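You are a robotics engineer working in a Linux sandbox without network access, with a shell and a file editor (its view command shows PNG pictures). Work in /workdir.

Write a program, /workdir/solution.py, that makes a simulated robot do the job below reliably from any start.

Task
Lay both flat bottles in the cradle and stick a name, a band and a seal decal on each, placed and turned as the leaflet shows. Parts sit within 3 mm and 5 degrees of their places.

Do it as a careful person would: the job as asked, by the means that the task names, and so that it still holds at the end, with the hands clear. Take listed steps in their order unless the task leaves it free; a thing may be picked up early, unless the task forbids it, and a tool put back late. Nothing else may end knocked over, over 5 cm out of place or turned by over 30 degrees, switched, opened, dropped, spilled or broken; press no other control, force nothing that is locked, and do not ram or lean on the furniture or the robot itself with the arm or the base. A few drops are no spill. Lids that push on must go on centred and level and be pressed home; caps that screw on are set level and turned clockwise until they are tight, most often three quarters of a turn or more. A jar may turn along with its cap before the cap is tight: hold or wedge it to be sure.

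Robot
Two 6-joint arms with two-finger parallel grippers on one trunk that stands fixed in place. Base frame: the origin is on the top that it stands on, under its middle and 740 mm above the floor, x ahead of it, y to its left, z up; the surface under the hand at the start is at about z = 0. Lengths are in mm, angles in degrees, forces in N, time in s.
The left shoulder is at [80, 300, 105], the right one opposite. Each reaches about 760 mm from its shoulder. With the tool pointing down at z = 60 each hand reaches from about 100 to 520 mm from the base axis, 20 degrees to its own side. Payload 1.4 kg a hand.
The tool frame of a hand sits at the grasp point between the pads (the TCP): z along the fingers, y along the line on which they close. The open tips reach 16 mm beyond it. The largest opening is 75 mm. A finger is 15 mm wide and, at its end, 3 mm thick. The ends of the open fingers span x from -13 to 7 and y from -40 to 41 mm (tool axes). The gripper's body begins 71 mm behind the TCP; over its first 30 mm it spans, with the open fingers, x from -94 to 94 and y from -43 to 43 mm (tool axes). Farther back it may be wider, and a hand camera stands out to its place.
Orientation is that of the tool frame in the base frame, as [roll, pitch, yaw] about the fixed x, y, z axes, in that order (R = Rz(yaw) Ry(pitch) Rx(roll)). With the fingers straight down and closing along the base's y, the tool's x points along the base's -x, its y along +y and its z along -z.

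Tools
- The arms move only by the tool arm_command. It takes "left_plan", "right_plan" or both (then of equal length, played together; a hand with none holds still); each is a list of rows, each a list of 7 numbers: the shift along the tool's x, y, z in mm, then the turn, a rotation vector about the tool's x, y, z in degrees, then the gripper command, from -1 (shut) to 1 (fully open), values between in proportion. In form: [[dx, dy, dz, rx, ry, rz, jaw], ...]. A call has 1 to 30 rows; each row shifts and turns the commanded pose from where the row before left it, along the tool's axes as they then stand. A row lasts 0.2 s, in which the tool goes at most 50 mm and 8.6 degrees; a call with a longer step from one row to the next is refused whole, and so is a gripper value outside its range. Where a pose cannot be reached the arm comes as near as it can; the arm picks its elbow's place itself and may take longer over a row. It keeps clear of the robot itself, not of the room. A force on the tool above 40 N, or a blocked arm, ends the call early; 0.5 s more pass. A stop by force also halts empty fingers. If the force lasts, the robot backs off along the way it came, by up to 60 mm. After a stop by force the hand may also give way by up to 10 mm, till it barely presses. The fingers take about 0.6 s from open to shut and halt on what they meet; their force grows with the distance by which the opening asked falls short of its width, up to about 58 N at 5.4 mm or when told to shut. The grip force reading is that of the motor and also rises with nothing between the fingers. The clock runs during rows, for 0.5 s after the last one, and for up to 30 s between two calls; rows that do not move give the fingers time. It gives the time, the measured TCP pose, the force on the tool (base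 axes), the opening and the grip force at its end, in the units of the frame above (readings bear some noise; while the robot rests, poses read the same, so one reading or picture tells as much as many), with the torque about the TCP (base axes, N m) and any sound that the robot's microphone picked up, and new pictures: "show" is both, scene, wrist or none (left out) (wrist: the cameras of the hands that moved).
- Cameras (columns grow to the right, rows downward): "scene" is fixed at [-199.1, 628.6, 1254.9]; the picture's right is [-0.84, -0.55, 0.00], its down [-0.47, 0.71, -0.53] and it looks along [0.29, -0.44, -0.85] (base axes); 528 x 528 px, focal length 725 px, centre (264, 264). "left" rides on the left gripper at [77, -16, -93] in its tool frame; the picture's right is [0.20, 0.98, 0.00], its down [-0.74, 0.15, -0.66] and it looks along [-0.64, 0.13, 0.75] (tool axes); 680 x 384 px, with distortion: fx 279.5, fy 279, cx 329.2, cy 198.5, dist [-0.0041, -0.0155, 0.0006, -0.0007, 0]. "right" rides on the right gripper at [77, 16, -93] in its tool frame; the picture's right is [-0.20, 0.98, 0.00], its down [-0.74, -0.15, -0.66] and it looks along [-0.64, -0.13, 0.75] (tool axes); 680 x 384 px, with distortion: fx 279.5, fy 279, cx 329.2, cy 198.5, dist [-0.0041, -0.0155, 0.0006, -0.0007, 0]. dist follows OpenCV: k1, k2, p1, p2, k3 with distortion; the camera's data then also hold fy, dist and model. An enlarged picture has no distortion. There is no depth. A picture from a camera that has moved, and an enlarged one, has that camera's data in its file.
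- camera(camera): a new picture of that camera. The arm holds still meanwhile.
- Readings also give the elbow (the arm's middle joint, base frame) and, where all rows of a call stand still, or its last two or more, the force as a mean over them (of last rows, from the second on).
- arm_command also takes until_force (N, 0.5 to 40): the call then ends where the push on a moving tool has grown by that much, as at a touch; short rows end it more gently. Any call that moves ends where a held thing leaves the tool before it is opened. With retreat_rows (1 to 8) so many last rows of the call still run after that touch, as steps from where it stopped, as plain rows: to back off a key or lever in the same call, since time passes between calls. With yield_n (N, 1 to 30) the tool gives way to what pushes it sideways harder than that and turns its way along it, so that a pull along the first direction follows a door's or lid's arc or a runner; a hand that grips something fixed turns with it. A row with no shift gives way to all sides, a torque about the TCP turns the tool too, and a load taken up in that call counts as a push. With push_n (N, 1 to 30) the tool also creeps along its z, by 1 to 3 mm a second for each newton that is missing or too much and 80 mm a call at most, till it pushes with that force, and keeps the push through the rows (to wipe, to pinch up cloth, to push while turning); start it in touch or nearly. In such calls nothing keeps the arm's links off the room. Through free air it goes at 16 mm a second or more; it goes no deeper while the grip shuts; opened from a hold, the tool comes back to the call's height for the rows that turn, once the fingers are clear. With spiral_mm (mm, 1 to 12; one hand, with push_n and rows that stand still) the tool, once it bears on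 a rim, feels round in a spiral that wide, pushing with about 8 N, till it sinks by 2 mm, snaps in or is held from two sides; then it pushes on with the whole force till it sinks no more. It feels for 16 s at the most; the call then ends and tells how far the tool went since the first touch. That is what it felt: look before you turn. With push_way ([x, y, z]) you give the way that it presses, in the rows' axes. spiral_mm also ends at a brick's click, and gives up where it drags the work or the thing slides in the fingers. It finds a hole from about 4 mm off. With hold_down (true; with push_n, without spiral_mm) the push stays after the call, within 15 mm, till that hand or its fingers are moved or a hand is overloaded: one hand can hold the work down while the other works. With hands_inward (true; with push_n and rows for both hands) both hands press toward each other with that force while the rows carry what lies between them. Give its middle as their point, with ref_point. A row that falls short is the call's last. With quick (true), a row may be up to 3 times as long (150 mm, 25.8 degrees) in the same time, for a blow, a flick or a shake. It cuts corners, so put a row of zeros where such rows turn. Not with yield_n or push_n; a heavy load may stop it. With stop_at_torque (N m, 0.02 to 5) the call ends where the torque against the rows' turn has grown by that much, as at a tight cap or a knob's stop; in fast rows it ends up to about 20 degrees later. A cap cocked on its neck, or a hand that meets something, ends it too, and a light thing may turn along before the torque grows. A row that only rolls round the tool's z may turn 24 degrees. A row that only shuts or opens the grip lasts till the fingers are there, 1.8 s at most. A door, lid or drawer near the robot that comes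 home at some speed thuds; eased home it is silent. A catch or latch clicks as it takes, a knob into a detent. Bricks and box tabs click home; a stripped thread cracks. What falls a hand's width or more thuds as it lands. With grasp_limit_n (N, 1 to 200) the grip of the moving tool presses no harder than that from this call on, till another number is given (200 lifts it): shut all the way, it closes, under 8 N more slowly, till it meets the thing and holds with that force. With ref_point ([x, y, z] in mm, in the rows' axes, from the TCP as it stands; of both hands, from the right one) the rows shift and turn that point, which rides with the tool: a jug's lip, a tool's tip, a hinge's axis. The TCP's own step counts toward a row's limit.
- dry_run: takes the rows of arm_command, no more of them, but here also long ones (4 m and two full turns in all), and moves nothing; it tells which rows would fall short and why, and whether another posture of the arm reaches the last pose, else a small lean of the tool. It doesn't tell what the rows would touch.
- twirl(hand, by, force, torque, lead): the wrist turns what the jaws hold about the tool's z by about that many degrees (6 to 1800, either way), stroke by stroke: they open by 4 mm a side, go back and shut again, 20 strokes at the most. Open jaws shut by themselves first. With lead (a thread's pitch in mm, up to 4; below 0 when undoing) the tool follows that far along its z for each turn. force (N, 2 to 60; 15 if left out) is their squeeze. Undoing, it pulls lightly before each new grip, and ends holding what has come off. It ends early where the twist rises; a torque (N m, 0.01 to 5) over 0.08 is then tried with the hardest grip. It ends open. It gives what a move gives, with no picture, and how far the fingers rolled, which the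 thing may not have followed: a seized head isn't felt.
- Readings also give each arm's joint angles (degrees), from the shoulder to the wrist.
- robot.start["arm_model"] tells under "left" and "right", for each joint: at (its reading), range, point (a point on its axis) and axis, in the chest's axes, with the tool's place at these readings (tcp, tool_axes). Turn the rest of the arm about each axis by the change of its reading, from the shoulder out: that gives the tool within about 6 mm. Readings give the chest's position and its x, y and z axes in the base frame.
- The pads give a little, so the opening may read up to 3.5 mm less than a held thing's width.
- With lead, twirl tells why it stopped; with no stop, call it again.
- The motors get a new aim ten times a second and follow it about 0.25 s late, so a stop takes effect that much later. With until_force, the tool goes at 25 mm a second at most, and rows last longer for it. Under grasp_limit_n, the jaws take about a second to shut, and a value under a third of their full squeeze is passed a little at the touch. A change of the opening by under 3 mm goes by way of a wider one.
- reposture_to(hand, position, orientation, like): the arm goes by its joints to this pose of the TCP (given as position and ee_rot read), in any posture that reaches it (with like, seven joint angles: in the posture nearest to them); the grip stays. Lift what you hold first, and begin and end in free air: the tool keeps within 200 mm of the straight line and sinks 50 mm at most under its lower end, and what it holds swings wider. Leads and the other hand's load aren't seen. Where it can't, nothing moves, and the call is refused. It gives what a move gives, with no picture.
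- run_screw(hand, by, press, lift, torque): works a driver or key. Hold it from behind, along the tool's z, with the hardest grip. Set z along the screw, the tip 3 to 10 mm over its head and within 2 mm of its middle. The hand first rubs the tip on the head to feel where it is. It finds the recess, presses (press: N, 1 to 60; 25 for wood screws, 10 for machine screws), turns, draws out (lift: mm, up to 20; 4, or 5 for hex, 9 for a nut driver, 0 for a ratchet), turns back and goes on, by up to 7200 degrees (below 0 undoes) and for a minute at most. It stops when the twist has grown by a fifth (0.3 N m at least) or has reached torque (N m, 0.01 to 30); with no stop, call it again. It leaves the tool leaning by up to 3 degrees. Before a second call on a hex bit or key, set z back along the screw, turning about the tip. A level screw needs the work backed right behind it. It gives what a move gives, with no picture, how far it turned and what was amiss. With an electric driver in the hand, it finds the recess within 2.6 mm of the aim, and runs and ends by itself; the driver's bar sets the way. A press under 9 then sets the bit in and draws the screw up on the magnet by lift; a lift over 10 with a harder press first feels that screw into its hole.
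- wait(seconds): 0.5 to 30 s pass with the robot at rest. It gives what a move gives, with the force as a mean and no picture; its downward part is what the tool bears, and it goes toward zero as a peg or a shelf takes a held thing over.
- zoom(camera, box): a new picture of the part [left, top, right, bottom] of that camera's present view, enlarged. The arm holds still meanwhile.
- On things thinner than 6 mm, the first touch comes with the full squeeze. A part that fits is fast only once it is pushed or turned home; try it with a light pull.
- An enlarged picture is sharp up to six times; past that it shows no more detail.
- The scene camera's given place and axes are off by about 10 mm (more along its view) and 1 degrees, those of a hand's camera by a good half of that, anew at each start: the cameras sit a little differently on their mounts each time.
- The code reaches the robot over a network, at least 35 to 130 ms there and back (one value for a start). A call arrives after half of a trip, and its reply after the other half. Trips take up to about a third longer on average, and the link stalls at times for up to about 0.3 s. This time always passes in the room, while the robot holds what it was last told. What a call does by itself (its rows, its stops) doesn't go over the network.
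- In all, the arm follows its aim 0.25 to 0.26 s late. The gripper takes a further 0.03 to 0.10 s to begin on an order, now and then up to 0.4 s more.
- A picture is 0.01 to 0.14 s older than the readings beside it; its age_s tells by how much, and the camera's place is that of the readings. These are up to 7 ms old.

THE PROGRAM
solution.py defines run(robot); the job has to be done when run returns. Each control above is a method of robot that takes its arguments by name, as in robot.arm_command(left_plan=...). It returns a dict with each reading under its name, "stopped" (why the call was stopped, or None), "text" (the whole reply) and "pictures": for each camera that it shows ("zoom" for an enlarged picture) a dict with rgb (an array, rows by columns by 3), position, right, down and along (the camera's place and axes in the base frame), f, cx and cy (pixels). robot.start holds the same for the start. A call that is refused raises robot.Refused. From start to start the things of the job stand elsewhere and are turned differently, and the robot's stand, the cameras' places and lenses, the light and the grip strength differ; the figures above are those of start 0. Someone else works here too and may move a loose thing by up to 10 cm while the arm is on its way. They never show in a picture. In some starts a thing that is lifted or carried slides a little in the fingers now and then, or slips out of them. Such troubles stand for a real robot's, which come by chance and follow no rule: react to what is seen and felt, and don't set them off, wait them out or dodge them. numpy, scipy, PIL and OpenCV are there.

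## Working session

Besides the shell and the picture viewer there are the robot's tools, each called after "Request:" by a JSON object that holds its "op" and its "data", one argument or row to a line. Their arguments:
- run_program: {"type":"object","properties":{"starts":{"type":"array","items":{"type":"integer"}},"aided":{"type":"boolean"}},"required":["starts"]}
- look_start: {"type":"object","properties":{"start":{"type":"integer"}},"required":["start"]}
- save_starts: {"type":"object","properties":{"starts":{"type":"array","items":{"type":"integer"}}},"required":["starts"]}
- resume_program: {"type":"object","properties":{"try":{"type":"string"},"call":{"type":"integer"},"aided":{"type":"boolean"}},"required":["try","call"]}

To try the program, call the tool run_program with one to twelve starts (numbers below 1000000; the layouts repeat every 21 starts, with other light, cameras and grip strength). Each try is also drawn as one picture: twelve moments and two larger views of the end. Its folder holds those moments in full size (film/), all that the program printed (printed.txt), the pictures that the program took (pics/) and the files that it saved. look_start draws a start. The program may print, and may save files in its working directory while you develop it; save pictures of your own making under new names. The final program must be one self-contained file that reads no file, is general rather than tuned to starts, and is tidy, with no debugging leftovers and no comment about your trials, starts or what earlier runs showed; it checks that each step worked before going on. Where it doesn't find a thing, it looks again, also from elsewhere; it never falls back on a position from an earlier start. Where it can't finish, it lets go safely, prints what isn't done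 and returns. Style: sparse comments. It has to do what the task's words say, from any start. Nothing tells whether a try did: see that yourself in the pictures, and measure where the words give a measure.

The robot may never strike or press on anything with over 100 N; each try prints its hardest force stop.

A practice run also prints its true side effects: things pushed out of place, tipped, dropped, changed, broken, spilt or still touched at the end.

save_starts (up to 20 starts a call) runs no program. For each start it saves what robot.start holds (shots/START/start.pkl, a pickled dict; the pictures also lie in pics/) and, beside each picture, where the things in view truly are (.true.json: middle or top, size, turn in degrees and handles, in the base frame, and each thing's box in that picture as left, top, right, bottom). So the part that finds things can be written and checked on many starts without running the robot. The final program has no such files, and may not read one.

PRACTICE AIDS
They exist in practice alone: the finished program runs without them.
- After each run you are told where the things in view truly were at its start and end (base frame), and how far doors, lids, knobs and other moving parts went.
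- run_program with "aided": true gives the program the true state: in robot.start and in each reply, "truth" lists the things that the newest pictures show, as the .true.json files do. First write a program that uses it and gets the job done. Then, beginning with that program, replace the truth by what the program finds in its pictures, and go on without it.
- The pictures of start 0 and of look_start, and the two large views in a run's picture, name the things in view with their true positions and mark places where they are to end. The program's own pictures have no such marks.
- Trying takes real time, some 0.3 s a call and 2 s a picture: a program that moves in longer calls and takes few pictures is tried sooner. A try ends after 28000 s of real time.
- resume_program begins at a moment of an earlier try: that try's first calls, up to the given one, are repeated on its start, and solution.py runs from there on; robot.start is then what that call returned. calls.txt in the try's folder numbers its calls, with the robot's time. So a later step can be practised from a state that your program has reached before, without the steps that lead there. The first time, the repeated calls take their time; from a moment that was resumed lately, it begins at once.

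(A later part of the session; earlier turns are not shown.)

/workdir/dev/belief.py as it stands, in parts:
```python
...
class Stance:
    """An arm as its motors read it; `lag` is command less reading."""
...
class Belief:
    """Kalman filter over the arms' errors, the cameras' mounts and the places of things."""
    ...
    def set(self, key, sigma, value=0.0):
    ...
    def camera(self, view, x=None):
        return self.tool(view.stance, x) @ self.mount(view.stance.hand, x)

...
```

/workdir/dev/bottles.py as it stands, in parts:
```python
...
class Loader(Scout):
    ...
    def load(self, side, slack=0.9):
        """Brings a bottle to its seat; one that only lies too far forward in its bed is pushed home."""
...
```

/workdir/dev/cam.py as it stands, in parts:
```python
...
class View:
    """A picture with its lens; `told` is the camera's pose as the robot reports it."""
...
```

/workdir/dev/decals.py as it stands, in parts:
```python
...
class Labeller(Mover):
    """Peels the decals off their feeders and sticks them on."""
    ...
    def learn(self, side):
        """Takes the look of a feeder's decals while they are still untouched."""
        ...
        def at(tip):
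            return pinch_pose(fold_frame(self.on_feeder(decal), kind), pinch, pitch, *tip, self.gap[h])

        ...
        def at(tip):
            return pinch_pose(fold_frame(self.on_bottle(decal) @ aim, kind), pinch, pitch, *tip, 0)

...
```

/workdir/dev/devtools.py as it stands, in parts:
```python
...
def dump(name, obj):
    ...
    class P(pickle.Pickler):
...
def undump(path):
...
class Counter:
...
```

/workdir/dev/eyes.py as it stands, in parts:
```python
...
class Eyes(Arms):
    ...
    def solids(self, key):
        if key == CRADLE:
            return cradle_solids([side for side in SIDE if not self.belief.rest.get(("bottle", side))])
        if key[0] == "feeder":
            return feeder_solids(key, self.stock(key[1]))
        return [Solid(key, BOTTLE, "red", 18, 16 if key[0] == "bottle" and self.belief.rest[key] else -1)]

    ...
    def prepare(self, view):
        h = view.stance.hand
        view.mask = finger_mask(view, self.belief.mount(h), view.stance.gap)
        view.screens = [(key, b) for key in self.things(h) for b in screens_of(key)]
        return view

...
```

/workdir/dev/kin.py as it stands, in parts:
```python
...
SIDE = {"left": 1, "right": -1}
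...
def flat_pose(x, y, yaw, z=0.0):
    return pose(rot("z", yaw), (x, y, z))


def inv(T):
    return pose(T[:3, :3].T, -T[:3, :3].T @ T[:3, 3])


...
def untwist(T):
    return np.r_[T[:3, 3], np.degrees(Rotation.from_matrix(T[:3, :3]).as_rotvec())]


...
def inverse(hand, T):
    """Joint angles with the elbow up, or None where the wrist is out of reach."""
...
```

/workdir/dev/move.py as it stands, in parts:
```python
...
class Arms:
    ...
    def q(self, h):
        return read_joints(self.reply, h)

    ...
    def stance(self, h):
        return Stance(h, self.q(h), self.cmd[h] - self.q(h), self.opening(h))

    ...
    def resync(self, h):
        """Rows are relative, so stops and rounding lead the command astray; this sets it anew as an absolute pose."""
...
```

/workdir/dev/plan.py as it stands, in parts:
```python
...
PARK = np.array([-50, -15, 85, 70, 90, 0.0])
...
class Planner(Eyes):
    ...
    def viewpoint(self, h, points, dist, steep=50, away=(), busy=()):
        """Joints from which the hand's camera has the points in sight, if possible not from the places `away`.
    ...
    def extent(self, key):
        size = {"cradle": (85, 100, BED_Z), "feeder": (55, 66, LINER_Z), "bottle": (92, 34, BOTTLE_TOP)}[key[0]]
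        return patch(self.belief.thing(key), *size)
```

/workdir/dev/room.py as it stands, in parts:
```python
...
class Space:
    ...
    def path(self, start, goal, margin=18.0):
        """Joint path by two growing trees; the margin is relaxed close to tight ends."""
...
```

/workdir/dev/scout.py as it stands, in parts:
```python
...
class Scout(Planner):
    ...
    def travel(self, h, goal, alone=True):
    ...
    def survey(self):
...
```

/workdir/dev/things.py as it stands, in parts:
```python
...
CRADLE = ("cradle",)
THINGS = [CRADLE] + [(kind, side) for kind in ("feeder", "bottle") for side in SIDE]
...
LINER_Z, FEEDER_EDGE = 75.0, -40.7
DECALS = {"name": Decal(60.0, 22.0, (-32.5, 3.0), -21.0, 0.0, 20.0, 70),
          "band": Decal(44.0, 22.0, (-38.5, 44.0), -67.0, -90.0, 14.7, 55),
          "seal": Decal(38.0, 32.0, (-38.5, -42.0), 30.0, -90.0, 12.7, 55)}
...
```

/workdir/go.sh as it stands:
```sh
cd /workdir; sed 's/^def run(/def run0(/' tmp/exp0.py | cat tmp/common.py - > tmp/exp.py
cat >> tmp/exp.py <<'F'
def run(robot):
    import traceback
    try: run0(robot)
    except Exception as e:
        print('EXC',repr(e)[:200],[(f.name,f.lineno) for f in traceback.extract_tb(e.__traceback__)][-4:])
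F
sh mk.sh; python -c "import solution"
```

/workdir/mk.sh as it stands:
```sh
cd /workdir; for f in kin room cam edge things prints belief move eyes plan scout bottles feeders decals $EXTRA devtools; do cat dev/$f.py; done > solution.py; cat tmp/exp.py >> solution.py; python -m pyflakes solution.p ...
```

```bash
cd /workdir; cat dev/kin.py dev/cam.py dev/edge.py
```

```text
import copy
import itertools
import math
import re
from collections import namedtuple

import cv2
import numpy as np
from scipy.optimize import least_squares
from scipy.spatial.transform import Rotation

SIDE = {"left": 1, "right": -1}
OTHER = {"left": "right", "right": "left"}
LIMITS = np.array([[-148, 148], [-88, 118], [2, 175], [-88, 88], [2, 178], [-118, 118]], float)
WRIST_TO_TCP = np.array([44.0, 0.0, 166.3])


def rot(axis, deg):
    c, s = math.cos(math.radians(deg)), math.sin(math.radians(deg))
    if axis == "x":
        return np.array([[1, 0, 0], [0, c, -s], [0, s, c]])
    if axis == "y":
        return np.array([[c, 0, s], [0, 1, 0], [-s, 0, c]])
    return np.array([[c, -s, 0], [s, c, 0], [0, 0, 1]])


def pose(R=None, p=(0, 0, 0)):
    T = np.eye(4)
    if R is not None:
        T[:3, :3] = R
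    T[:3, 3] = p
    return T


def flat_pose(x, y, yaw, z=0.0):
    return pose(rot("z", yaw), (x, y, z))


def inv(T):
    return pose(T[:3, :3].T, -T[:3, :3].T @ T[:3, 3])


def apply(T, pts):
    return np.asarray(pts, float) @ T[:3, :3].T + T[:3, 3]


def twist(v):
    """Pose from a shift (mm) and a rotation vector (degrees)."""
    return pose(cv2.Rodrigues(np.radians(np.asarray(v[3:6], float)))[0], v[:3])


def untwist(T):
    return np.r_[T[:3, 3], np.degrees(Rotation.from_matrix(T[:3, :3]).as_rotvec())]


def yaw_of(T):
    return math.degrees(math.atan2(T[1, 0], T[0, 0]))


def wrap(deg):
    return (deg + 180.0) % 360.0 - 180.0


def between(A, B, share):
    """A place part of the way from one place on the table to another."""
    return flat_pose(*(A + (B - A) * share)[:2, 3], yaw_of(A) + share * wrap(yaw_of(B) - yaw_of(A)))


def apart(A, B):
    return float(np.linalg.norm((A - B)[:2, 3])), abs(wrap(yaw_of(A) - yaw_of(B)))


def link_frames(hand, q):
    """Frames after each joint, and the tool frame."""
    s = SIDE[hand]
    T1 = pose(rot("z", -s * q[0]), (60, 300 * s, 105))
    T2 = T1 @ pose(rot("y", q[1]), (20, 0, 0))
    T3 = T2 @ pose(rot("y", q[2]), (0, 0, 264))
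    T4 = T3 @ pose(rot("y", q[3]), (-60, 0, 245))
    T5 = T4 @ pose(rot("x", s * (90 - q[4])), (0, 0, 74))
    T6 = T5 @ pose(rot("z", -s * q[5]))
    return [T1, T2, T3, T4, T5, T6, T6 @ pose(None, WRIST_TO_TCP)]


def forward(hand, q):
    return link_frames(hand, q)[-1]


def inverse(hand, T):
    """Joint angles with the elbow up, or None where the wrist is out of reach."""
    s = SIDE[hand]
    w = T[:3, 3] - T[:3, :3] @ WRIST_TO_TCP - (60, 300 * s, 105)
    az = math.degrees(math.atan2(w[1], w[0]))
    M = rot("z", -az) @ T[:3, :3]
    side = math.degrees(math.asin(np.clip(-M[1, 2], -1, 1)))
    pitch = math.degrees(math.atan2(M[0, 2], M[2, 2]))
    pitch = (pitch + 30) % 360 - 30
    roll = math.degrees(math.atan2(M[1, 0], M[1, 1]))
    r = math.hypot(w[0], w[1]) - 20 - 74 * math.sin(math.radians(pitch))
    z = w[2] - 74 * math.cos(math.radians(pitch))
    a, b, d = 264.0, math.hypot(60, 245), math.hypot(r, z)
    if not abs(a - b) + 1 < d < a + b - 1:
        return None
    q2 = math.degrees(math.atan2(r, z) - math.acos((a * a + d * d - b * b) / (2 * a * d)))
    q3 = math.degrees(math.acos((d * d - a * a - b * b) / (2 * a * b)) + math.atan2(60, 245))
    return np.array([-s * az, q2, q3, pitch - q2 - q3, 90 - s * side, -s * roll])


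def joint_room(q):
    return -99.0 if q is None else float(min((q - LIMITS[:, 0]).min(), (LIMITS[:, 1] - q).min()))


# ---------------------------------------------------------------- pictures

class View:
    """A picture with its lens; `told` is the camera's pose as the robot reports it."""

    def __init__(self, pic, stance=None):
        self.rgb = np.asarray(pic["rgb"])
        self.f = np.array([pic["f"], pic.get("fy", pic["f"])], float)
        self.c = np.array([pic["cx"], pic["cy"]], float) - 0.5
        self.dist = np.array(pic["dist"], float) if pic.get("dist") is not None else np.zeros(5)
        u, _, vt = np.linalg.svd(np.c_[pic["right"], pic["down"], pic["along"]])
        self.told = pose(u @ vt, pic["position"])
        self.size = np.array(self.rgb.shape[1::-1])
        self.stance, self.maps = stance, {}
        self.mask, self.screens, self.balls = np.zeros(self.rgb.shape[:2], np.float32), [], MAST

    def pixel(self, P):
        """Pixels of points given in the camera's frame."""
        xy = P[..., :2] / np.maximum(P[..., 2:], 1e-3)
        if self.dist.any():
            k1, k2, p1, p2, k3 = self.dist
            x, y = xy[..., 0], xy[..., 1]
            r2 = np.minimum(x * x + y * y, 2.6)
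            k = 1 + r2 * (k1 + r2 * (k2 + r2 * k3))
            xy = np.stack([x * k + 2 * p1 * x * y + p2 * (r2 + 2 * x * x),
                           y * k + p1 * (r2 + 2 * y * y) + 2 * p2 * x * y], -1)
        return xy * self.f + self.c

    def rays(self, uv):
        K = np.array([[self.f[0], 0, self.c[0]], [0, self.f[1], self.c[1]], [0, 0, 1]])
        xy = cv2.undistortPoints(np.asarray(uv, float).reshape(-1, 1, 2), K, self.dist).reshape(-1, 2)
        return np.c_[xy, np.ones(len(xy))]

    def inside(self, uv, edge=1):
        return ((uv >= edge) & (uv <= self.size - 1 - edge)).all(-1)


def sample(img, uv):
    uv = np.asarray(uv, np.float32)
    flat = uv.reshape(-1, 2)
    pad = 1000 - len(flat) % 1000
    grid = np.pad(flat, ((0, pad), (0, 0))).reshape(-1, 1000, 2)
    out = cv2.remap(img, grid, None, cv2.INTER_LINEAR, borderMode=cv2.BORDER_REPLICATE)
    return out.reshape(-1, *img.shape[2:])[:len(flat)].reshape(*uv.shape[:-1], *img.shape[2:])


def colour_map(view, name):
    """A picture in which things of the named colour are high."""
    if name not in view.maps:
        r, g, b = np.moveaxis(view.rgb.astype(np.float32), 2, 0)
        view.maps[name] = cv2.GaussianBlur({
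            "blue": lambda: b - 0.5 * (r + g),
            "red": lambda: 150 * (r - 0.5 * (g + b)) / (r + 60),
            "warm": lambda: r - b,
            "gold": lambda: np.minimum(r, g) - b,
            "white": lambda: np.minimum(np.minimum(r, g), b),
            "dark": lambda: -(r + g + b) / 3,
        }[name](), (0, 0), 0.6)
    return view.maps[name]


def colour_slope(view, name, blur):
    """Gradient of a colour map, scaled so that a step edge gives its height."""
    if (name, blur) not in view.maps:
        smooth = cv2.GaussianBlur(colour_map(view, name), (0, 0), blur)
        view.maps[name, blur] = np.dstack(np.gradient(smooth)[::-1]) * np.float32(2.5 * blur + 1)
    return view.maps[name, blur]


def block(x0, x1, y0, y1, z0, z1=None):
    zs = (z0,) if z1 is None else (z0, z1)
    return np.array([(x, y, z) for z in zs for x, y in ((x0, y0), (x1, y0), (x1, y1), (x0, y1))], float)


def outline(view, T, corners, spacing=4.0):
    """Points on the silhouette of a convex solid, with their outward normals in the picture."""
    P, none = apply(T, corners), (np.zeros((0, 3)), np.zeros((0, 2)))
    if P[:, 2].min() < 8:
        return none
    xy = P[:, :2] / P[:, 2:]
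    i = cv2.convexHull(xy.astype(np.float32), returnPoints=False).ravel()
    j = np.roll(i, -1)
    run = np.r_[0, np.cumsum(np.linalg.norm(xy[j] - xy[i], axis=1) * view.f[0])]
    at = np.arange(spacing / 2, run[-1], max(spacing, run[-1] / 400))
    if len(at) < 3:
        return none
    k = np.searchsorted(run, at) - 1
    i, j, s = i[k], j[k], (at - run[k]) / (run[k + 1] - run[k])
    t = (s * P[i, 2] / (s * P[i, 2] + (1 - s) * P[j, 2]))[:, None]
    Q = P[i] + (P[j] - P[i]) * t
    uv = view.pixel(Q)
    d = view.pixel(Q + (P[j] - P[i]) * 1e-3) - uv
    normal = np.c_[d[:, 1], -d[:, 0]] / (np.linalg.norm(d, axis=1)[:, None] + 1e-12)
    keep = view.inside(uv, 3) & ((Q[:, :2] ** 2).sum(1) < 2.4 * Q[:, 2] ** 2)
    return (corners[i] + (corners[j] - corners[i]) * t)[keep], normal[keep]


def behind_boxes(Q, boxes):
    """Which points lie behind one of the boxes; all in the camera's frame."""
    out = np.zeros(len(Q), bool)
    for T, half in boxes:
        a, d = -T[:3, 3] @ T[:3, :3], Q @ T[:3, :3]
        d = np.where(np.abs(d) < 1e-9, 1e-9, d)
        t0, t1 = (-half - a) / d, (half - a) / d
        enter, leave = np.minimum(t0, t1).max(1), np.maximum(t0, t1).min(1)
        out |= (enter < leave) & (leave > 0) & (enter < 1 - 1.5 / np.linalg.norm(d, axis=1))
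    return out


def behind_balls(Q, balls):
    t = np.clip(Q @ balls[:, :3].T / (Q ** 2).sum(1)[:, None], 0, 1)
    return (np.linalg.norm(Q[:, None] * t[..., None] - balls[:, :3], axis=2) < balls[:, 3]).any(1)


def find_edges(img, uv, normal, reach, least):
    """Offsets along the normals to where the picture falls most steeply, with how steeply."""
    steps = np.arange(-reach - 2, reach + 2.01, 0.5)
    along = np.c_[-normal[:, 1], normal[:, 0]]
    line = uv[:, None] + normal[:, None] * steps[None, :, None]
    profile = sum(sample(img, line + along[:, None] * k) for k in (-1, 0, 1)) / 3
    fall = (profile[:, :-4] - profile[:, 4:] + profile[:, 1:-3] - profile[:, 3:-1]) / 1.5
    steps = steps[2:-2]
    peak = (fall[:, 1:-1] >= fall[:, :-2]) & (fall[:, 1:-1] >= fall[:, 2:])
    k = np.argmax(fall[:, 1:-1] * peak * np.exp(-0.7 * (steps[1:-1] / reach) ** 2), axis=1) + 1
    n = np.arange(len(uv))
    a, b, c = fall[n, k - 1], fall[n, k], fall[n, k + 1]
    offset = steps[k] + 0.25 * np.clip((a - c) / np.minimum(a - 2 * b + c, -1e-6), -1, 1)
    return offset, np.where(peak[n, k - 1] & (b > least), b, 0.0)


BLADE = np.array([(7, 0, 16), (7, 3, 16), (-6, 0, 16), (-6, 3, 16), (8, 0, -66), (8, 19, -66), (-60, 0, -50),
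                  (-88, 0, -66), (-88, 19, -66)], float)


def finger_mask(view, mount, gap, pad=3.0):
    """Where the hand's own fingers and rail stand in its picture."""
    mask = np.zeros(view.rgb.shape[:2], np.uint8)
    parts = [(BLADE + (0, gap / 2, 0)) * (1, s, 1) for s in (1, -1)]
    for corners in parts + [block(-90, 10, -gap / 2 - 22, gap / 2 + 22, -80, -62)]:
        P = apply(inv(mount), corners)
        uv = P[:, :2] / np.maximum(P[:, 2:], 5) * view.f + view.c
        cv2.fillConvexPoly(mask, cv2.convexHull(np.clip(uv, -9000, 9000).astype(np.int32)), 1)
    size = 2 * int(pad * view.f[0] / 130) + 1
    return cv2.dilate(mask, np.ones((size, size), np.uint8)).astype(np.float32)
```

```bash
cd /workdir; ls tmp/q*.py | tr '\n' ' '; cat tmp/q1.py; cat tmp/sv.py; cat dev/things.py | head -125
```

```text
tmp/q1.py tmp/q10.py tmp/q11.py tmp/q12.py tmp/q13.py tmp/q2.py tmp/q3.py tmp/q4.py tmp/q5.py tmp/q6.py tmp/q7.py tmp/q8.py tmp/q9.py import sys; sys.path.insert(0,'/workdir')
import solution as S; S.OFFLINE=1
from solution import *
def offline(path,run=None):
    n,d=S.undump(path); J=Labeller.__new__(Labeller); J.__dict__.update(d)
    J.q=lambda h:J.cmd[h]; J.opening=lambda h:J.gap[h]
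    return J
if __name__=='__main__':
    J=offline('runs/087_start42/sealright.pkl'); key=('feeder','right'); home=J.homes[key]; start=J.belief.thing(key)
    print(home[:2,3],yaw_of(home),start[:2,3],yaw_of(start))
    print('start',J.choose_hold(key,[start],50),'home',J.choose_hold(key,[home],50))
    pl=stages(start,home); print([round(J.floor_gap(key,T),1) for T in pl])
    print(J.choose_hold(key,[start,between(start,home,.5),home],50))
    for k in J.things(): print(k,J.belief.x[J.belief.at[k]])
def run(robot):
    J=Labeller(Counter(robot))
    J.survey(); checkpoint(J,'survey')
    B=J.belief; C=B.thing(CRADLE); y0=min((-60,-10,40),key=lambda y:abs(y-C[1,3]))
    print('n',J.robot.n,'cradle',np.r_[C[0,3]-165,C[1,3]-y0,yaw_of(C)].round(1),*[B.x[B.at[h,'joint']].round(1) for h in SIDE])


# ---------------------------------------------------------------- the things of the job (mm, in their own frames)

Solid = namedtuple("Solid", "key corners colour least cut", defaults=[-1e9])
Decal = namedtuple("Decal", "length width on_feeder along turn flap steepest")

CRADLE = ("cradle",)
THINGS = [CRADLE] + [(kind, side) for kind in ("feeder", "bottle") for side in SIDE]
BED_Y, BED_Z, SEAT_X, SEAT_Z, BOTTLE_TOP = 68.0, 24.0, 3.2, 26.0, 34.0
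LINER_Z, FEEDER_EDGE = 75.0, -40.7
DECALS = {"name": Decal(60.0, 22.0, (-32.5, 3.0), -21.0, 0.0, 20.0, 70),
          "band": Decal(44.0, 22.0, (-38.5, 44.0), -67.0, -90.0, 14.7, 55),
          "seal": Decal(38.0, 32.0, (-38.5, -42.0), 30.0, -90.0, 12.7, 55)}
FINGER = np.array([(5, 0, 16), (5, 1.8, 16), (-7, 2, 16), (-7, 0, 16),
                   (7, 0, -6), (7, 5.1, -6), (-19.4, 5.8, -6), (-19.4, -1.3, -6)])
# cuts across the bottle's body: place along it, half width, half height, radius of the corners
BOTTLE_CUTS = [(-87, 25.4, 13.7, 4.5), (-86, 28.1, 16.3, 6.2), (-84, 28.6, 17, 6.8), (51.3, 28.6, 17, 6.8),
               (55, 26.8, 16, 4), (59.7, 21.5, 14.8, 4), (61, 14.3, 13.9, 4)]


def bottle_shape(cuts=BOTTLE_CUTS):
    turns = np.radians([0, 30, 60, 90])
    return np.array([(x, s * (w - r + r * math.cos(a)), 17 + t * (h - r + r * math.sin(a)))
                     for x, w, h, r in cuts for a in turns for s in (1, -1) for t in (1, -1)])


BOTTLE = bottle_shape()
HEEL_STOP = box(np.eye(4), (-92, -24, -2), (-87.3, 24, 17))  # behind a seated bottle, whose red it mirrors


def decal_shape(kind):
    a, b = DECALS[kind].length / 2, DECALS[kind].width / 2
    return np.array([(a, 0, 0), (0, b, 0), (-a, 0, 0), (0, -b, 0)]) if kind == "seal" else block(-a, a, -b, b, 0)


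def finger_solids(hand, gap):
    return [Solid(("fingers", hand), (FINGER + (0, gap / 2, 0)) * (1, s, 1), "dark", 10, -3.0) for s in (1, -1)]


def cradle_solids(free):
    beds = [Solid(CRADLE, block(-82.4, 51.6, -29.2, 29.2, 18, BED_Z) + (0, SIDE[s] * BED_Y, 0), "blue", 10) for s in free]
    return beds + [Solid(CRADLE, block(-96, 92.2, -112.1, 112.1, 0, 4), "dark", 12)]


def feeder_solids(key, stock):
    return [Solid(key, block(FEEDER_EDGE, 38.6, -64, 64, LINER_Z), "white", 25)] + [
        Solid(key, apply(T, decal_shape(kind)), "warm", 20) for kind, T in stock if kind != "seal"]


def screens_of(key):
    """Boxes just inside a thing, which hide what lies behind it."""
    here = np.eye(4)
    if key[0] == "feeder":
        return [box(here, (-38, -63, 0), (37, 63, 73))]
    if key[0] != "cradle":
        return [box(here, (-85, -26, 2), (50, 26, 32))]
    guides = [box(here, (x - 9, y - 4, 0), (x + 9, y + 4, 42)) for x in (40, -72) for y in (102, 34, -34, -102)]
    return guides + [box(here, (-92, y - 23, 0), (-85, y + 23, 42)) for y in (BED_Y, -BED_Y)]


# ---------------------------------------------------------------- finding things in a plan view

CELL = 3.0
PLAN = np.stack(np.meshgrid(np.arange(-30, 600, CELL), np.arange(-660, 660, CELL), indexing="ij"), -1)


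def plan_view(view, camera, z):
    """How much each cell of a level plane looks red, blue, white or warm: 0 to 1, and where it is in sight."""
    Q = apply(inv(camera), np.dstack([PLAN, np.full(PLAN.shape[:2], z)]))
    uv = view.pixel(Q)
    seen = view.inside(uv) & ((Q[..., :2] ** 2).sum(2) < 2.4 * Q[..., 2] ** 2) & (Q[..., 2] > 0)
    seen &= sample(view.mask, uv) < 0.5
    r, g, b = np.moveaxis(sample(cv2.GaussianBlur(view.rgb.astype(np.float32), (0, 0), 0.9), uv), 2, 0)
    pale = np.minimum(np.minimum(r, g), b)
    near = seen & (PLAN[..., 0] < 380) & (np.abs(PLAN[..., 1]) < 540) & (np.maximum(r, b) < 1.6 * pale)
    table = np.percentile(pale[near], 55) if near.sum() > 200 else 110.0
    looks = {"red": ((r - np.maximum(g, b)) / (r + 20) - 0.22) / 0.15,
             "blue": ((b - np.maximum(r, g)) / (b + 15) - 0.2) / 0.15,
             "white": (pale / table - 1.15) / 0.25, "warm": ((r - b) / (r + 20) - 0.2) / 0.15}
    return {name: np.clip(v, 0, 1).astype(np.float32) for name, v in looks.items()}, seen


def pattern(kind, stock=()):
    """Level of a thing's top, and rectangles (x0, x1, y0, y1) that must (+) or must not (-) have a look."""
    if kind == "bottle":
        return 24.0, [("red", -1, (-97, 71, -40, 40)), ("red", 1, (-87, 61, -30, 30))]
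    if kind == "cradle":
        return BED_Z, [("blue", w, (-82 - e, 52 + e, y - 29 - e, y + 29 + e)) for y in (BED_Y, -BED_Y)
                       for w, e in ((-1, 10), (1, 0))]
    if kind == "leaflet":
        return 2.0, [("white", -1, (-24, 12, -240, 240)), ("white", 1, (0, 18, -210, 210))]
    parts = [("white", -1, (-51, 49, -74, 74)), ("white", 1, (-41, 39, -64, 64))]
    for kind, T in stock:
        corners = apply(T, decal_shape(kind) * (0.5 if kind == "seal" else 1))
        bounds = (corners[:, 0].min(), corners[:, 0].max(), corners[:, 1].min(), corners[:, 1].max())
        parts += [("white", -2, bounds)] if kind == "seal" else [("white", 0, bounds), ("warm", 2, bounds)]
    return LINER_Z, parts


def best_match(plans, parts, yaws, region):
    """Place (x, y, yaw) where the pattern fits best, and how well, from 0 to 1 for a whole and flawless one."""
    n = int(max(math.hypot(max(map(abs, r[:2])), max(map(abs, r[2:]))) for *_, r in parts) / CELL) + 1
    u, v = np.meshgrid(*[np.arange(-n, n + 1) * CELL] * 2, indexing="ij")
    count = np.maximum(sum(seen for _, seen in plans), 1)
    signs = {name: (sum((2 * looks[name] - 1) * seen for looks, seen in plans) / count).astype(np.float32)
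             for name, *_ in parts}
    best = (-1.0, None)
    for yaw in yaws:
        c, s = math.cos(math.radians(yaw)), math.sin(math.radians(yaw))
        x, y = c * u + s * v, c * v - s * u
        kernels = {name: np.zeros(u.shape, np.float32) for name in signs}
        for name, weight, (x0, x1, y0, y1) in parts:
            kernels[name][(x >= x0) & (x <= x1) & (y >= y0) & (y <= y1)] = weight
        score = sum(cv2.filter2D(signs[name], -1, k, borderType=cv2.BORDER_CONSTANT) for name, k in kernels.items())
        score = np.where(region, score, -1e9) / sum(np.abs(k).sum() for k in kernels.values())
        i = np.unravel_index(np.argmax(score), score.shape)
        best = max(best, (float(score[i]), (*PLAN[i], yaw)), key=lambda b: b[0])
    return best
```

```bash
cd /workdir; cat > tmp/exp0.py <<'F'
def run(robot):
    J=Labeller(Counter(robot)); views=[]
    shoot=J.shoot
    def rec(h,points=None):
        v=shoot(h,points); w=copy.copy(v); w.maps={}; views.append((J.robot.n,w,J.cmd[h].copy(),J.robot.truth)); return v
    J.shoot=rec
    try:
        J.survey()
        for side in SIDE: J.learn(side)
    except Trouble as t: print(t)
    del J.shoot
    dump('views',(views,J.belief))
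F
sh go.sh
```

```text
(no output)
```

Request:
{"op": "run_program", "data": {
  "starts": [17],
  "aided": true
}}

```text
start 17: the program ran to its end; ended at 98 s after 48 calls; force stops 0; side effects: none; picture: runs/116_start17/film.png
truly, at the start (base frame, mm): flat red bottle middle [248.0, 346.0, 17.0], turned -73.0 degrees; band decal middle [265.0, 222.0, 75.0], turned 4.0 degrees; name decal middle [274.0, 182.0, 75.0], turned -86.0 degrees; blue seal decal middle [271.0, 136.0, 75.0], turned 4.0 degrees; flat red bottle middle [232.0, -425.0, 17.0], turned -119.0 degrees; band decal middle [258.0, -171.0, 75.0], turned -16.0 degrees; name decal middle [252.0, -213.0, 75.0], turned -106.0 degrees; green seal decal middle [234.0, -254.0, 75.0], turned -16.0 degrees; decal feeder middle [283.0, -224.0, 38.0], turned -106.0 degrees; decal feeder middle [307.0, 181.0, 38.0], turned -86.0 degrees; name decal carton middle [560.0, -390.0, 35.0], turned -87.0 degrees; decal squeegee middle [315.0, -60.0, 30.0], turned -90.0 degrees; leaflet middle [525.0, 30.0, 133.0], turned -92.0 degrees; seal decal carton middle [550.0, -565.0, 35.0], turned -95.0 degrees
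truly, at the end (base frame, mm): flat red bottle middle [248.0, 346.0, 17.0], turned -73.0 degrees; band decal middle [265.0, 222.0, 75.0], turned 4.0 degrees; name decal middle [274.0, 182.0, 75.0], turned -86.0 degrees; blue seal decal middle [271.0, 136.0, 75.0], turned 4.0 degrees; flat red bottle middle [232.0, -425.0, 17.0], turned -119.0 degrees; band decal middle [258.0, -171.0, 75.0], turned -16.0 degrees; name decal middle [252.0, -213.0, 75.0], turned -106.0 degrees; green seal decal middle [234.0, -254.0, 75.0], turned -16.0 degrees; decal feeder middle [283.0, -224.0, 38.0], turned -106.0 degrees; decal squeegee middle [315.0, -60.0, 30.0], turned -90.0 degrees; name decal carton middle [560.0, -390.0, 35.0], turned -87.0 degrees; seal decal carton middle [550.0, -565.0, 35.0], turned -95.0 degrees; leaflet middle [525.0, 30.0, 133.0], turned -92.0 degrees; decal feeder middle [307.0, 181.0, 38.0], turned -86.0 degrees
```

```bash
cd /workdir; cat > tmp/q14.py <<'F'
import sys; sys.path.insert(0,'/workdir/tmp')
from q1 import *
views,B=S.undump(sys.argv[1]+'/views.pkl')
print({k:B.x[i].round(2) for k,i in B.at.items()})
for n,v,cmd,truth in views:
    st=v.stance
    print(n,st.hand[0],st.q.round(1),(cmd-st.q).round(2),st.load.round(2))
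F
python tmp/q14.py runs/116_start17; tail -22 runs/116_start17/log.txt | cut -c1-200
```

```text
{('left', 'base'): array([-0.19,  0.22,  1.37,  0.07, -1.  , -0.14]), ('left', 'joint'): array([ 0.14, -0.22,  0.22,  0.64,  0.98,  0.19]), ('left', 'sag'): array([-0.  ,  0.06,  0.05,  0.3 ,  0.55,  0.4 ]), ('left', 'play'): array([-0.08, -0.05, -0.04, -0.07, -0.03, -0.04]), ('left', 'mount'): array([-3.27,  3.42, 10.12,  0.23, -0.79, -0.83]), ('left', 'now'): array([-0.,  0., -0., -0.,  0., -0.]), ('right', 'base'): array([ 0.16, -0.21,  0.69,  0.28,  0.04,  0.01]), ('right', 'joint'): array([ 0.02, -1.26, -0.71, -4.87,  0.63,  1.03]), ('right', 'sag'): array([-0.  ,  0.1 ,  0.03,  0.01,  0.27,  0.39]), ('right', 'play'): array([-0.25, -0.07,  0.04, -0.13,  0.07, -0.01]), ('right', 'mount'): array([-2.2 , -7.23,  8.54,  0.5 ,  0.32,  0.48]), ('right', 'now'): array([ 0.05, -0.06, -0.08,  0.05, -0.12, -0.03]), ('cradle',): array([165.38, -59.66,  -0.03]), ('feeder', 'right'): array([ 283.21, -223.54,  -15.93]), ('feeder', 'left'): array([306.92, 181.06,   4.  ]), ('bottle', 'left'): array([248.56, 345.52,  16.62]), ('bottle', 'right'): array([ 235.69, -426.3 ,  -29.15])}
8 l [-11.9 -14.8 115.2  83.6 126.5 -77.7] [ 0.43  0.13  0.65  0.51  0.61 -0.37] [ 0.    3.08  5.19  0.06 -0.37  0.  ]
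10 l [  -4.6   -9.6  100.4   74.9  113.5 -110. ] [ 0.57  0.57 -0.81 -0.18 -0.41 -0.15] [ 0.    4.17  5.55  0.58 -0.25  0.  ]
12 l [  66.8  -30.2  115.5   81.9  115.5 -108.6] [-0.17 -0.32 -0.08  0.91  0.31 -0.3 ] [ 0.    1.19  5.35  0.53 -0.27  0.  ]
14 l [ 80.3  -8.4  96.3  82.  119.2 -81. ] [ 0.64  1.13 -1.94  0.55  0.41  0.64] [ 0.    4.14  5.34  0.44 -0.31  0.01]
17 r [-101.3  -39.   114.1   81.7   65.6  100.8] [-0.59 -0.2   0.6   0.74 -0.62 -0.1 ] [ 0.    0.02  5.22  0.79  0.25 -0.01]
19 r [-54.9 -43.1 111.8  82.5  66.5 111.5] [ 1.28 -0.52 -0.08  0.26  0.02  1.21] [ 0.   -0.61  5.03  0.93  0.23 -0.01]
21 r [ 11.4 -16.8  99.4  83.9  70.6  83.6] [ 1.09  0.07 -0.35 -1.    0.6   1.64] [ 0.    2.88  5.27  0.54  0.22 -0.01]
23 r [31.4 -9.2 88.6 75.1 62.6 99.8] [ 0.5  -0.39  0.92 -2.12 -0.3   0.88] [ 0.    4.13  5.45  0.84  0.27 -0.01]
25 r [ 24.4  -8.4 120.3  66.8  51.8  79.9] [-0.04 -0.8   0.73 -0.67 -0.39 -0.09] [ 0.    4.12  5.32  0.2   0.39 -0.  ]
27 r [ 34.7 -19.  125.6  63.6  56.3  21.2] [ 0.16 -0.48  0.43 -0.54  0.38 -0.58] [ 0.    2.86  5.55  0.41  0.33 -0.02]
30 l [54.6 28.4 72.2 73.  54.6 49.6] [-0.01  0.86 -1.45  0.87 -0.6   0.18] [ 0.    9.38  5.45  0.32  0.36 -0.02]
32 l [ 46.1  -6.1 109.2  57.3  43.9  33.6] [-0.3  -0.85  0.53 -0.34 -0.49 -0.2 ] [ 0.    4.89  5.77  0.63  0.41 -0.03]
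34 l [ -3.7 -13.1 106.5  77.9  63.9  88.4] [ 0.36 -0.72 -0.19 -0.02  0.76  0.89] [ 0.    3.57  5.44  0.41  0.28 -0.01]
35 l [ -3.7 -13.1 106.5  77.9  63.9  88.4] [ 0.36 -0.72 -0.19 -0.02  0.76  0.89] [ 0.    3.57  5.44  0.41  0.28 -0.01]
37 l [ 18.7 -38.6 131.8  52.9  78.8 100. ] [ 0.57 -1.26  1.54 -0.83  0.96  0.44] [ 0.    0.93  6.08  1.06  0.12 -0.02]
38 l [ 18.7 -38.6 131.8  52.9  78.8 100. ] [ 0.57 -1.26  1.54 -0.83  0.96  0.44] [ 0.    0.93  6.08  1.06  0.12 -0.02]
40 l [-33.8 -12.2 131.6  75.   35.3  35.1] [-0.38  0.72 -0.7   1.01 -0.45 -0.86] [ 0.    3.06  4.8  -0.2   0.47 -0.02]
41 l [-33.8 -12.2 131.6  75.   35.3  35.1] [-0.38  0.72 -0.7   1.01 -0.45 -0.86] [ 0.    3.06  4.8  -0.2   0.47 -0.02]
43 l [ 49.8  33.2  68.3  47.7  53.5 100.6] [ 0.1   1.16 -1.13 -0.01  0.34  0.29] [ 0.   10.58  6.06  0.93  0.32 -0.01]
44 l [ 49.8  33.2  68.3  47.7  53.5 100.6] [ 0.1   1.16 -1.13 -0.01  0.34  0.29] [ 0.   10.58  6.06  0.93  0.32 -0.01]
47 r [-37.6 -14.1 128.2  70.   42.3  57.1] [ 0.6   0.05  0.59 -0.12 -0.43  0.88] [ 0.    3.14  5.15  0.06  0.45 -0.01]
48 r [-37.6 -14.1 128.2  70.   42.3  57.1] [ 0.6   0.05  0.59 -0.12 -0.43  0.88] [ 0.    3.14  5.15  0.06  0.45 -0.01]
35 print ('seal', 'left') 21.7
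37   fit {('cradle',): [24, 24, 1.0], ('feeder', 'left'): [173, 202, 0.78], ('bottle', 'left'): [24, 24, 1.0]} 1.5
38   fit {('feeder', 'left'): [288, 388, 0.52]} 1.9
38 print ('name', 'left') 0.0
38 print ('band', 'left') 0.0
38 print ('seal', 'left') 23.1
40   fit {('cradle',): [58, 79, 0.72], ('feeder', 'left'): [184, 230, 0.79], ('bottle', 'left'): [5, 23, 0.22]} 3.2
40   fit {('cradle',): [58, 79, 0.72], ('feeder', 'left'): [185, 230, 0.8]} 3.3
41   fit {('feeder', 'left'): [414, 458, 0.82]} 6.2
41 print ('name', 'left') 13.1
41 print ('band', 'left') 9.0
41 print ('seal', 'left') 24.0
43   fit {('cradle',): [173, 271, 0.45], ('feeder', 'right'): [189, 206, 0.85], ('bottle', 'right'): [9, 13, 0.56]} 2.2
44   fit {('feeder', 'right'): [324, 354, 0.86]} 2.0
44 print ('name', 'right') 12.9
44 print ('band', 'right') 0.0
44 print ('seal', 'right') 19.4
47   fit {('cradle',): [128, 171, 0.56], ('feeder', 'right'): [222, 255, 0.74], ('bottle', 'right'): [18, 30, 0.27]} 4.4
48   fit {('feeder', 'right'): [395, 436, 0.81]} 4.5
48 print ('name', 'right') 16.9
48 print ('band', 'right') 11.7
48 print ('seal', 'right') 0.0
```

```bash
cd /workdir; cat > tmp/q15.py <<'F'
import sys,glob,json; sys.path.insert(0,'/workdir/tmp')
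from q1 import *
from PIL import Image
views,B=S.undump('runs/116_start17/views.pkl')
J=Labeller.__new__(Labeller); J.belief=B; J.holding={}
J.slots={(kind, side): (side, flat_pose(*d.on_feeder, 0, LINER_Z + 0.3)) for kind, d in DECALS.items() for side in SIDE}
vs=[(n,v) for n,v,_,_ in views if v.stance.hand=='right']
for f in sorted(glob.glob('runs/115_start17/pics/0[56]*_right.json')):
    p=json.load(open(f)); p['rgb']=np.array(Image.open(f[:-4]+'png'))[...,:3]
    v=View(p); q=inverse('right',v.told@inv(B.mounts['right'])); v.stance=Stance('right',q); vs.append((f[-14:-11],v))
B.x[B.at['bottle','right']]=(232+13*0+0,-425,-29)
obs=[]
for n,v in vs:
    C=copy.deepcopy(B); J.belief=C
    for k in THINGS: i=C.at[k]; C.P[i]=0; C.P[:,i]=0; C.P[i,i]=1e-4
    C.set(('right','now'),(1,1,1,1,1,1))
    J.prepare(v)
    keys=[CRADLE,('feeder','right'),('feeder','left')]
    fit=C.fit(v,[s for k in keys for s in J.solids(k)])
    i=C.at['right','now']
    d=untwist(inv(C.camera(v))@C.camera(v,fit.x))
    print(n,v.stance.q.round(0),v.stance.load[1:5].round(1),'now',fit.x[i].round(1),'sd',np.sqrt(np.diag(fit.P)[i]).round(1),[(h.good,h.tried) for h in fit.hits.values()])
F
python tmp/q15.py
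```

```text
17 [-101.  -39.  114.   82.   66.  101.] [0.  5.2 0.8 0.2] now [ 0.   0.2  0.2  0.5 -0.   0.2] sd [0.9 0.9 0.9 0.6 0.7 0.9] [(9, 21)]
19 [-55. -43. 112.  82.  67. 112.] [-0.6  5.   0.9  0.2] now [-0.  -0.2 -0.1 -0.1 -0.   0.1] sd [0.6 0.4 0.3 0.4 0.5 0.5] [(83, 111), (194, 218)]
21 [ 11. -17.  99.  84.  71.  84.] [2.9 5.3 0.5 0.2] now [-0.7  0.7 -0.2  0.   0.1  0.3] sd [0.5 0.5 0.3 0.2 0.4 0.5] [(174, 218), (133, 139)]
23 [ 31.  -9.  89.  75.  63. 100.] [4.1 5.4 0.8 0.3] now [ 0.4  0.1 -0.2  0.2  0.2  0.1] sd [0.4 0.4 0.4 0.3 0.4 0.4] [(188, 229), (31, 31), (62, 80)]
25 [ 24.  -8. 120.  67.  52.  80.] [4.1 5.3 0.2 0.4] now [ 0.1  0.2 -0.2  0.2  0.  -0.1] sd [0.3 0.3 0.3 0.3 0.2 0.5] [(249, 310), (67, 74), (36, 36)]
27 [ 35. -19. 126.  64.  56.  21.] [2.9 5.6 0.4 0.3] now [ 0.1 -0.   0.1  0.  -0.1  0.1] sd [0.4 0.4 0.2 0.3 0.2 0.5] [(259, 407), (38, 49), (35, 41)]
47 [-38. -14. 128.  70.  42.  57.] [3.1 5.1 0.1 0.5] now [-0.   0.  -0.   0.  -0.2 -0.2] sd [0.3 0.5 0.4 0.3 0.2 0.5] [(126, 170), (213, 254)]
48 [-38. -14. 128.  70.  42.  57.] [3.1 5.1 0.1 0.5] now [-0.1 -0.1  0.   0.  -0.3 -0.2] sd [0.3 0.5 0.3 0.3 0.2 0.5] [(139, 233), (395, 435)]
055 [-17. -13. 115.  73.  64.  82.] [3.6 5.5 0.3 0.3] now [ 0.   0.   0.1 -0.2 -0.2  0.2] sd [0.4 0.5 0.4 0.3 0.3 0.4] [(105, 147), (225, 264)]
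058 [-27. -52. 155.  48.  35.  88.] [-0.6  6.   0.8  0.4] now [ 0.3 -0.2 -0.1 -1.   0.1  0.1] sd [0.4 0.6 0.2 0.5 0.3 0.6] [(245, 310), (178, 200)]
061 [ 10. -23. 120.  74.  77. 110.] [2.3 5.5 0.5 0.2] now [ 0.3  0.4  0.   0.6 -0.1 -0.6] sd [0.4 0.4 0.3 0.2 0.3 0.5] [(176, 252), (189, 209)]
063 [-54.  -6. 140.  66.  23.  42.] [ 3.4  4.2 -0.3  0.5] now [-0.1  0.3  0.1  0.8 -1.   1.2] sd [0.3 0.5 0.4 0.5 0.2 0.6] [(170, 216), (212, 231)]
066 [-17. -27. 114.  78.  56.  91.] [1.7 5.4 0.6 0.3] now [ 0.3  0.4  0.1 -0.3 -0.  -0.8] sd [0.4 0.4 0.3 0.3 0.3 0.5] [(183, 255), (154, 162)]
```

```bash
cd /workdir; cat >> tmp/q15.py <<'F'
obs=[]
for n,v in vs[1:]:
    C=copy.deepcopy(B); J.belief=C
    C.P=np.diag(np.full(len(C.x),1e-6)); C.set(('right','now'),(1.5,)*6)
    J.prepare(v); keys=[CRADLE,('feeder','right'),('feeder','left')]
    fit=C.fit(v,[s for k in keys for s in J.solids(k)]); i=C.at['right','now']
    H=np.linalg.inv(fit.P[np.ix_(i,i)])-np.eye(6)/1.5**2
    T=C.camera(v,fit.x); Jn=np.array([untwist(inv(T)@C.camera(v,fit.x+0.01*np.eye(len(C.x))[k]))*100 for k in i]).T
    cov=np.linalg.inv(H+1e-3*np.eye(6))+0.1**2*np.eye(6)
    obs.append((n,v,T,np.linalg.inv(np.linalg.cholesky(cov))@np.linalg.inv(Jn),np.linalg.inv(Jn)))
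F0=Belief(B.mounts); idx=np.concatenate([F0.at['right',k] for k in ('base','joint','sag','play','mount')])
for scale in (1,3,10):
    x0=B.x.copy(); x0[:len(F0.x)]=F0.x
    sig=F0.prior[idx]*scale; m=len(idx); x0[F0.at['right','mount']]=B.x[F0.at['right','mount']]; sig[-6:]=(0.5,0.5,1,.3,.3,.3)
    def res(p):
        x=x0.copy(); x[idx]+=p*sig
        return np.r_[p,np.concatenate([W@untwist(inv(T)@B.camera(v,x)) for n,v,T,W,_ in obs])]
    r=least_squares(res,np.zeros(m)); x=x0.copy(); x[idx]+=r.x*sig
    print('scale',scale,'prior',(r.fun[:m]**2).sum().round(1),'data',(r.fun[m:]**2).sum().round(1),{k:x[F0.at['right',k]].round(2) for k in ('base','joint','sag','play','mount')})
    print((r.fun[m:].reshape(-1,6)**2).sum(1).round(0))
F
python tmp/q15.py | tail -7
```

```text
066 [-17. -27. 114.  78.  56.  91.] [1.7 5.4 0.6 0.3] now [ 0.3  0.4  0.1 -0.3 -0.  -0.8] sd [0.4 0.4 0.3 0.3 0.3 0.5] [(183, 255), (154, 162)]
scale 1 prior 73.8 data 373.2 {'base': array([-2.36, -0.62,  1.41,  0.27, -0.38, -0.07]), 'joint': array([-0.07, -0.93, -0.58, -3.59,  0.2 ,  0.6 ]), 'sag': array([-0.  ,  0.13, -0.04, -0.92,  0.69,  0.38]), 'play': array([-0.34, -0.03, -0.02, -0.1 , -0.03, -0.05]), 'mount': array([-2.13, -8.51, 10.09,  0.4 ,  0.55,  0.53])}
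[ 4. 59. 33.  4. 10. 16. 23. 18. 29. 37. 76. 64.]
scale 3 prior 26.6 data 338.0 {'base': array([-3.12,  0.61,  0.19,  0.29, -0.37, -0.04]), 'joint': array([-0.04, -1.13, -0.6 , -3.16, -0.02,  0.67]), 'sag': array([ 0.  ,  0.16, -0.07, -1.35,  1.01,  0.24]), 'play': array([-0.56, -0.03,  0.  , -0.11,  0.02, -0.06]), 'mount': array([-1.96, -8.47, 10.12,  0.28,  0.62,  0.44])}
[ 5. 47. 42.  4.  8. 22. 29. 22. 15. 28. 59. 57.]
scale 10 prior 13.0 data 335.0 {'base': array([-3.35,  1.2 , -0.26,  0.28, -0.39, -0.02]), 'joint': array([-0.02, -1.18, -0.55, -3.1 , -0.15,  0.7 ]), 'sag': array([ 0.  ,  0.18, -0.08, -1.4 ,  1.35, -1.18]), 'play': array([-0.64, -0.03,  0.  , -0.1 ,  0.05, -0.08]), 'mount': array([-1.91, -8.45, 10.12,  0.26,  0.67,  0.43])}
[ 6. 45. 44.  5.  7. 24. 30. 23. 13. 25. 58. 55.]
```

```bash
cd /workdir; python - <<'F'
s=open('tmp/q15.py').read()
s=s.replace("obs=[]\nfor n,v in vs[1:]:","""obs=[]
prev=PARK
for n,v in vs:
    if n in ('055',47,25): prev=PARK if n!=25 else prev
    d=v.stance.q-prev
    if np.abs(d).max()>0.5: push=np.tanh(d/1.0)
    print(n,push.round(0),v.stance.push.round(0))
    v.stance.push=push; prev=v.stance.q
for n,v in vs[1:]:""")
open('tmp/q16.py','w').write(s)
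F
python tmp/q16.py | tail -19
```

```text
17 [-1. -1.  1.  1. -1.  1.] [-1. -1.  1.  1. -1. -0.]
19 [ 1. -1. -1.  1.  1.  1.] [ 1. -1. -0.  1.  0.  1.]
21 [ 1.  1. -1.  1.  1. -1.] [ 1.  0. -1. -1.  1.  1.]
23 [ 1.  1. -1. -1. -1.  1.] [ 1. -1.  1. -1. -1.  1.]
25 [-1.  1.  1. -1. -1. -1.] [-0. -1.  1. -1. -1. -0.]
27 [ 1. -1.  1. -1.  1. -1.] [ 1. -1.  1. -1.  1. -1.]
47 [ 1.  1.  1. -0. -1.  1.] [ 1.  0.  1. -1. -1.  1.]
48 [ 1.  1.  1. -0. -1.  1.] [ 1.  0.  1. -1. -1.  1.]
055 [ 1.  1.  1.  1. -1.  1.] [0. 0. 0. 0. 0. 0.]
058 [-1. -1.  1. -1. -1.  1.] [0. 0. 0. 0. 0. 0.]
061 [ 1.  1. -1.  1.  1.  1.] [0. 0. 0. 0. 0. 0.]
063 [-1.  1.  1. -1. -1. -1.] [0. 0. 0. 0. 0. 0.]
066 [ 1. -1. -1.  1.  1.  1.] [0. 0. 0. 0. 0. 0.]
scale 1 prior 75.0 data 336.5 {'base': array([-1.61, -0.84,  1.42,  0.36, -0.45, -0.1 ]), 'joint': array([-0.1 , -0.78, -0.7 , -3.76,  0.21,  0.49]), 'sag': array([-0.  ,  0.12, -0.01, -0.81,  0.89,  0.38]), 'play': array([-0.14,  0.05, -0.05, -0.1 ,  0.06, -0.31]), 'mount': array([-2.4 , -8.4 ,  9.82,  0.38,  0.42,  0.7 ])}
[10. 43. 37. 10.  9. 13. 19. 23. 29. 45. 44. 54.]
scale 3 prior 25.8 data 302.4 {'base': array([-2.09,  0.79, -0.21,  0.46, -0.49, -0.1 ]), 'joint': array([-0.1 , -0.91, -1.2 , -3.54, -0.21,  0.51]), 'sag': array([-0.  ,  0.16,  0.08, -1.2 ,  1.99,  0.21]), 'play': array([-0.15,  0.06, -0.1 , -0.14,  0.17, -0.4 ]), 'mount': array([-2.35, -8.34,  9.87,  0.22,  0.45,  0.69])}
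[13. 38. 42. 15. 13. 13. 18. 24. 17. 37. 27. 46.]
scale 10 prior 11.7 data 296.3 {'base': array([-2.41,  2.09, -1.78,  0.5 , -0.55, -0.08]), 'joint': array([-0.08, -0.98, -1.44, -3.52, -0.56,  0.5 ]), 'sag': array([ 0.  ,  0.21,  0.15, -1.26,  3.06, -1.44]), 'play': array([-0.18,  0.02, -0.13, -0.15,  0.23, -0.42]), 'mount': array([-2.3 , -8.3 ,  9.82,  0.17,  0.53,  0.71])}
[14. 39. 42. 16. 13. 12. 17. 25. 14. 32. 27. 46.]
```

```bash
cd /workdir; cat > tmp/exp0.py <<'F'
def run(robot):
    J=Labeller(Counter(robot)); views=[]
    J.survey(); places=[]; h='right'; qs=[]
    pts=np.r_[J.extent(CRADLE)[::2],J.extent(('feeder','right'))[::2]]
    for i in range(44):
        if i<34:
            c,_,q=J.viewpoint(h,pts if i%2 else J.extent(CRADLE),260,50,places[-5:]); qs.append(q)
        else: q=qs[(i*3)%34]
        J.travel(h,q); J.resync(h)
        for k in range(2 if i%4==0 else 1):
            if k: J.robot.wait(seconds=1)
            v=J.shoot(h); w=copy.copy(v); w.maps={}; views.append((J.robot.n,w,J.cmd[h].copy(),None))
        places.append(v.told[:3,3])
    dump('views',(views,J.belief))
F
sh go.sh
```

```text
(no output)
```

Request:
{"op": "run_program", "data": {
  "starts": [17]
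}}

```text
start 17: the program ran to its end; ended at 304 s after 191 calls; force stops 0; side effects: none; picture: runs/117_start17/film.png
truly, at the start (base frame, mm): flat red bottle middle [248.0, 346.0, 17.0], turned -73.0 degrees; band decal middle [265.0, 222.0, 75.0], turned 4.0 degrees; name decal middle [274.0, 182.0, 75.0], turned -86.0 degrees; blue seal decal middle [271.0, 136.0, 75.0], turned 4.0 degrees; flat red bottle middle [232.0, -425.0, 17.0], turned -119.0 degrees; band decal middle [258.0, -171.0, 75.0], turned -16.0 degrees; name decal middle [252.0, -213.0, 75.0], turned -106.0 degrees; green seal decal middle [234.0, -254.0, 75.0], turned -16.0 degrees; decal feeder middle [283.0, -224.0, 38.0], turned -106.0 degrees; decal feeder middle [307.0, 181.0, 38.0], turned -86.0 degrees; name decal carton middle [560.0, -390.0, 35.0], turned -87.0 degrees; decal squeegee middle [315.0, -60.0, 30.0], turned -90.0 degrees; leaflet middle [525.0, 30.0, 133.0], turned -92.0 degrees; seal decal carton middle [550.0, -565.0, 35.0], turned -95.0 degrees
truly, at the end (base frame, mm): flat red bottle middle [248.0, 346.0, 17.0], turned -73.0 degrees; band decal middle [265.0, 222.0, 75.0], turned 4.0 degrees; name decal middle [274.0, 182.0, 75.0], turned -86.0 degrees; blue seal decal middle [271.0, 136.0, 75.0], turned 4.0 degrees; flat red bottle middle [232.0, -425.0, 17.0], turned -119.0 degrees; band decal middle [258.0, -171.0, 75.0], turned -16.0 degrees; name decal middle [252.0, -213.0, 75.0], turned -106.0 degrees; green seal decal middle [234.0, -254.0, 75.0], turned -16.0 degrees; decal feeder middle [283.0, -224.0, 38.0], turned -106.0 degrees; decal squeegee middle [315.0, -60.0, 30.0], turned -90.0 degrees; leaflet middle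 [525.0, 30.0, 133.0], turned -92.0 degrees; decal feeder middle [307.0, 181.0, 38.0], turned -86.0 degrees; name decal carton middle [560.0, -390.0, 35.0], turned -87.0 degrees
```

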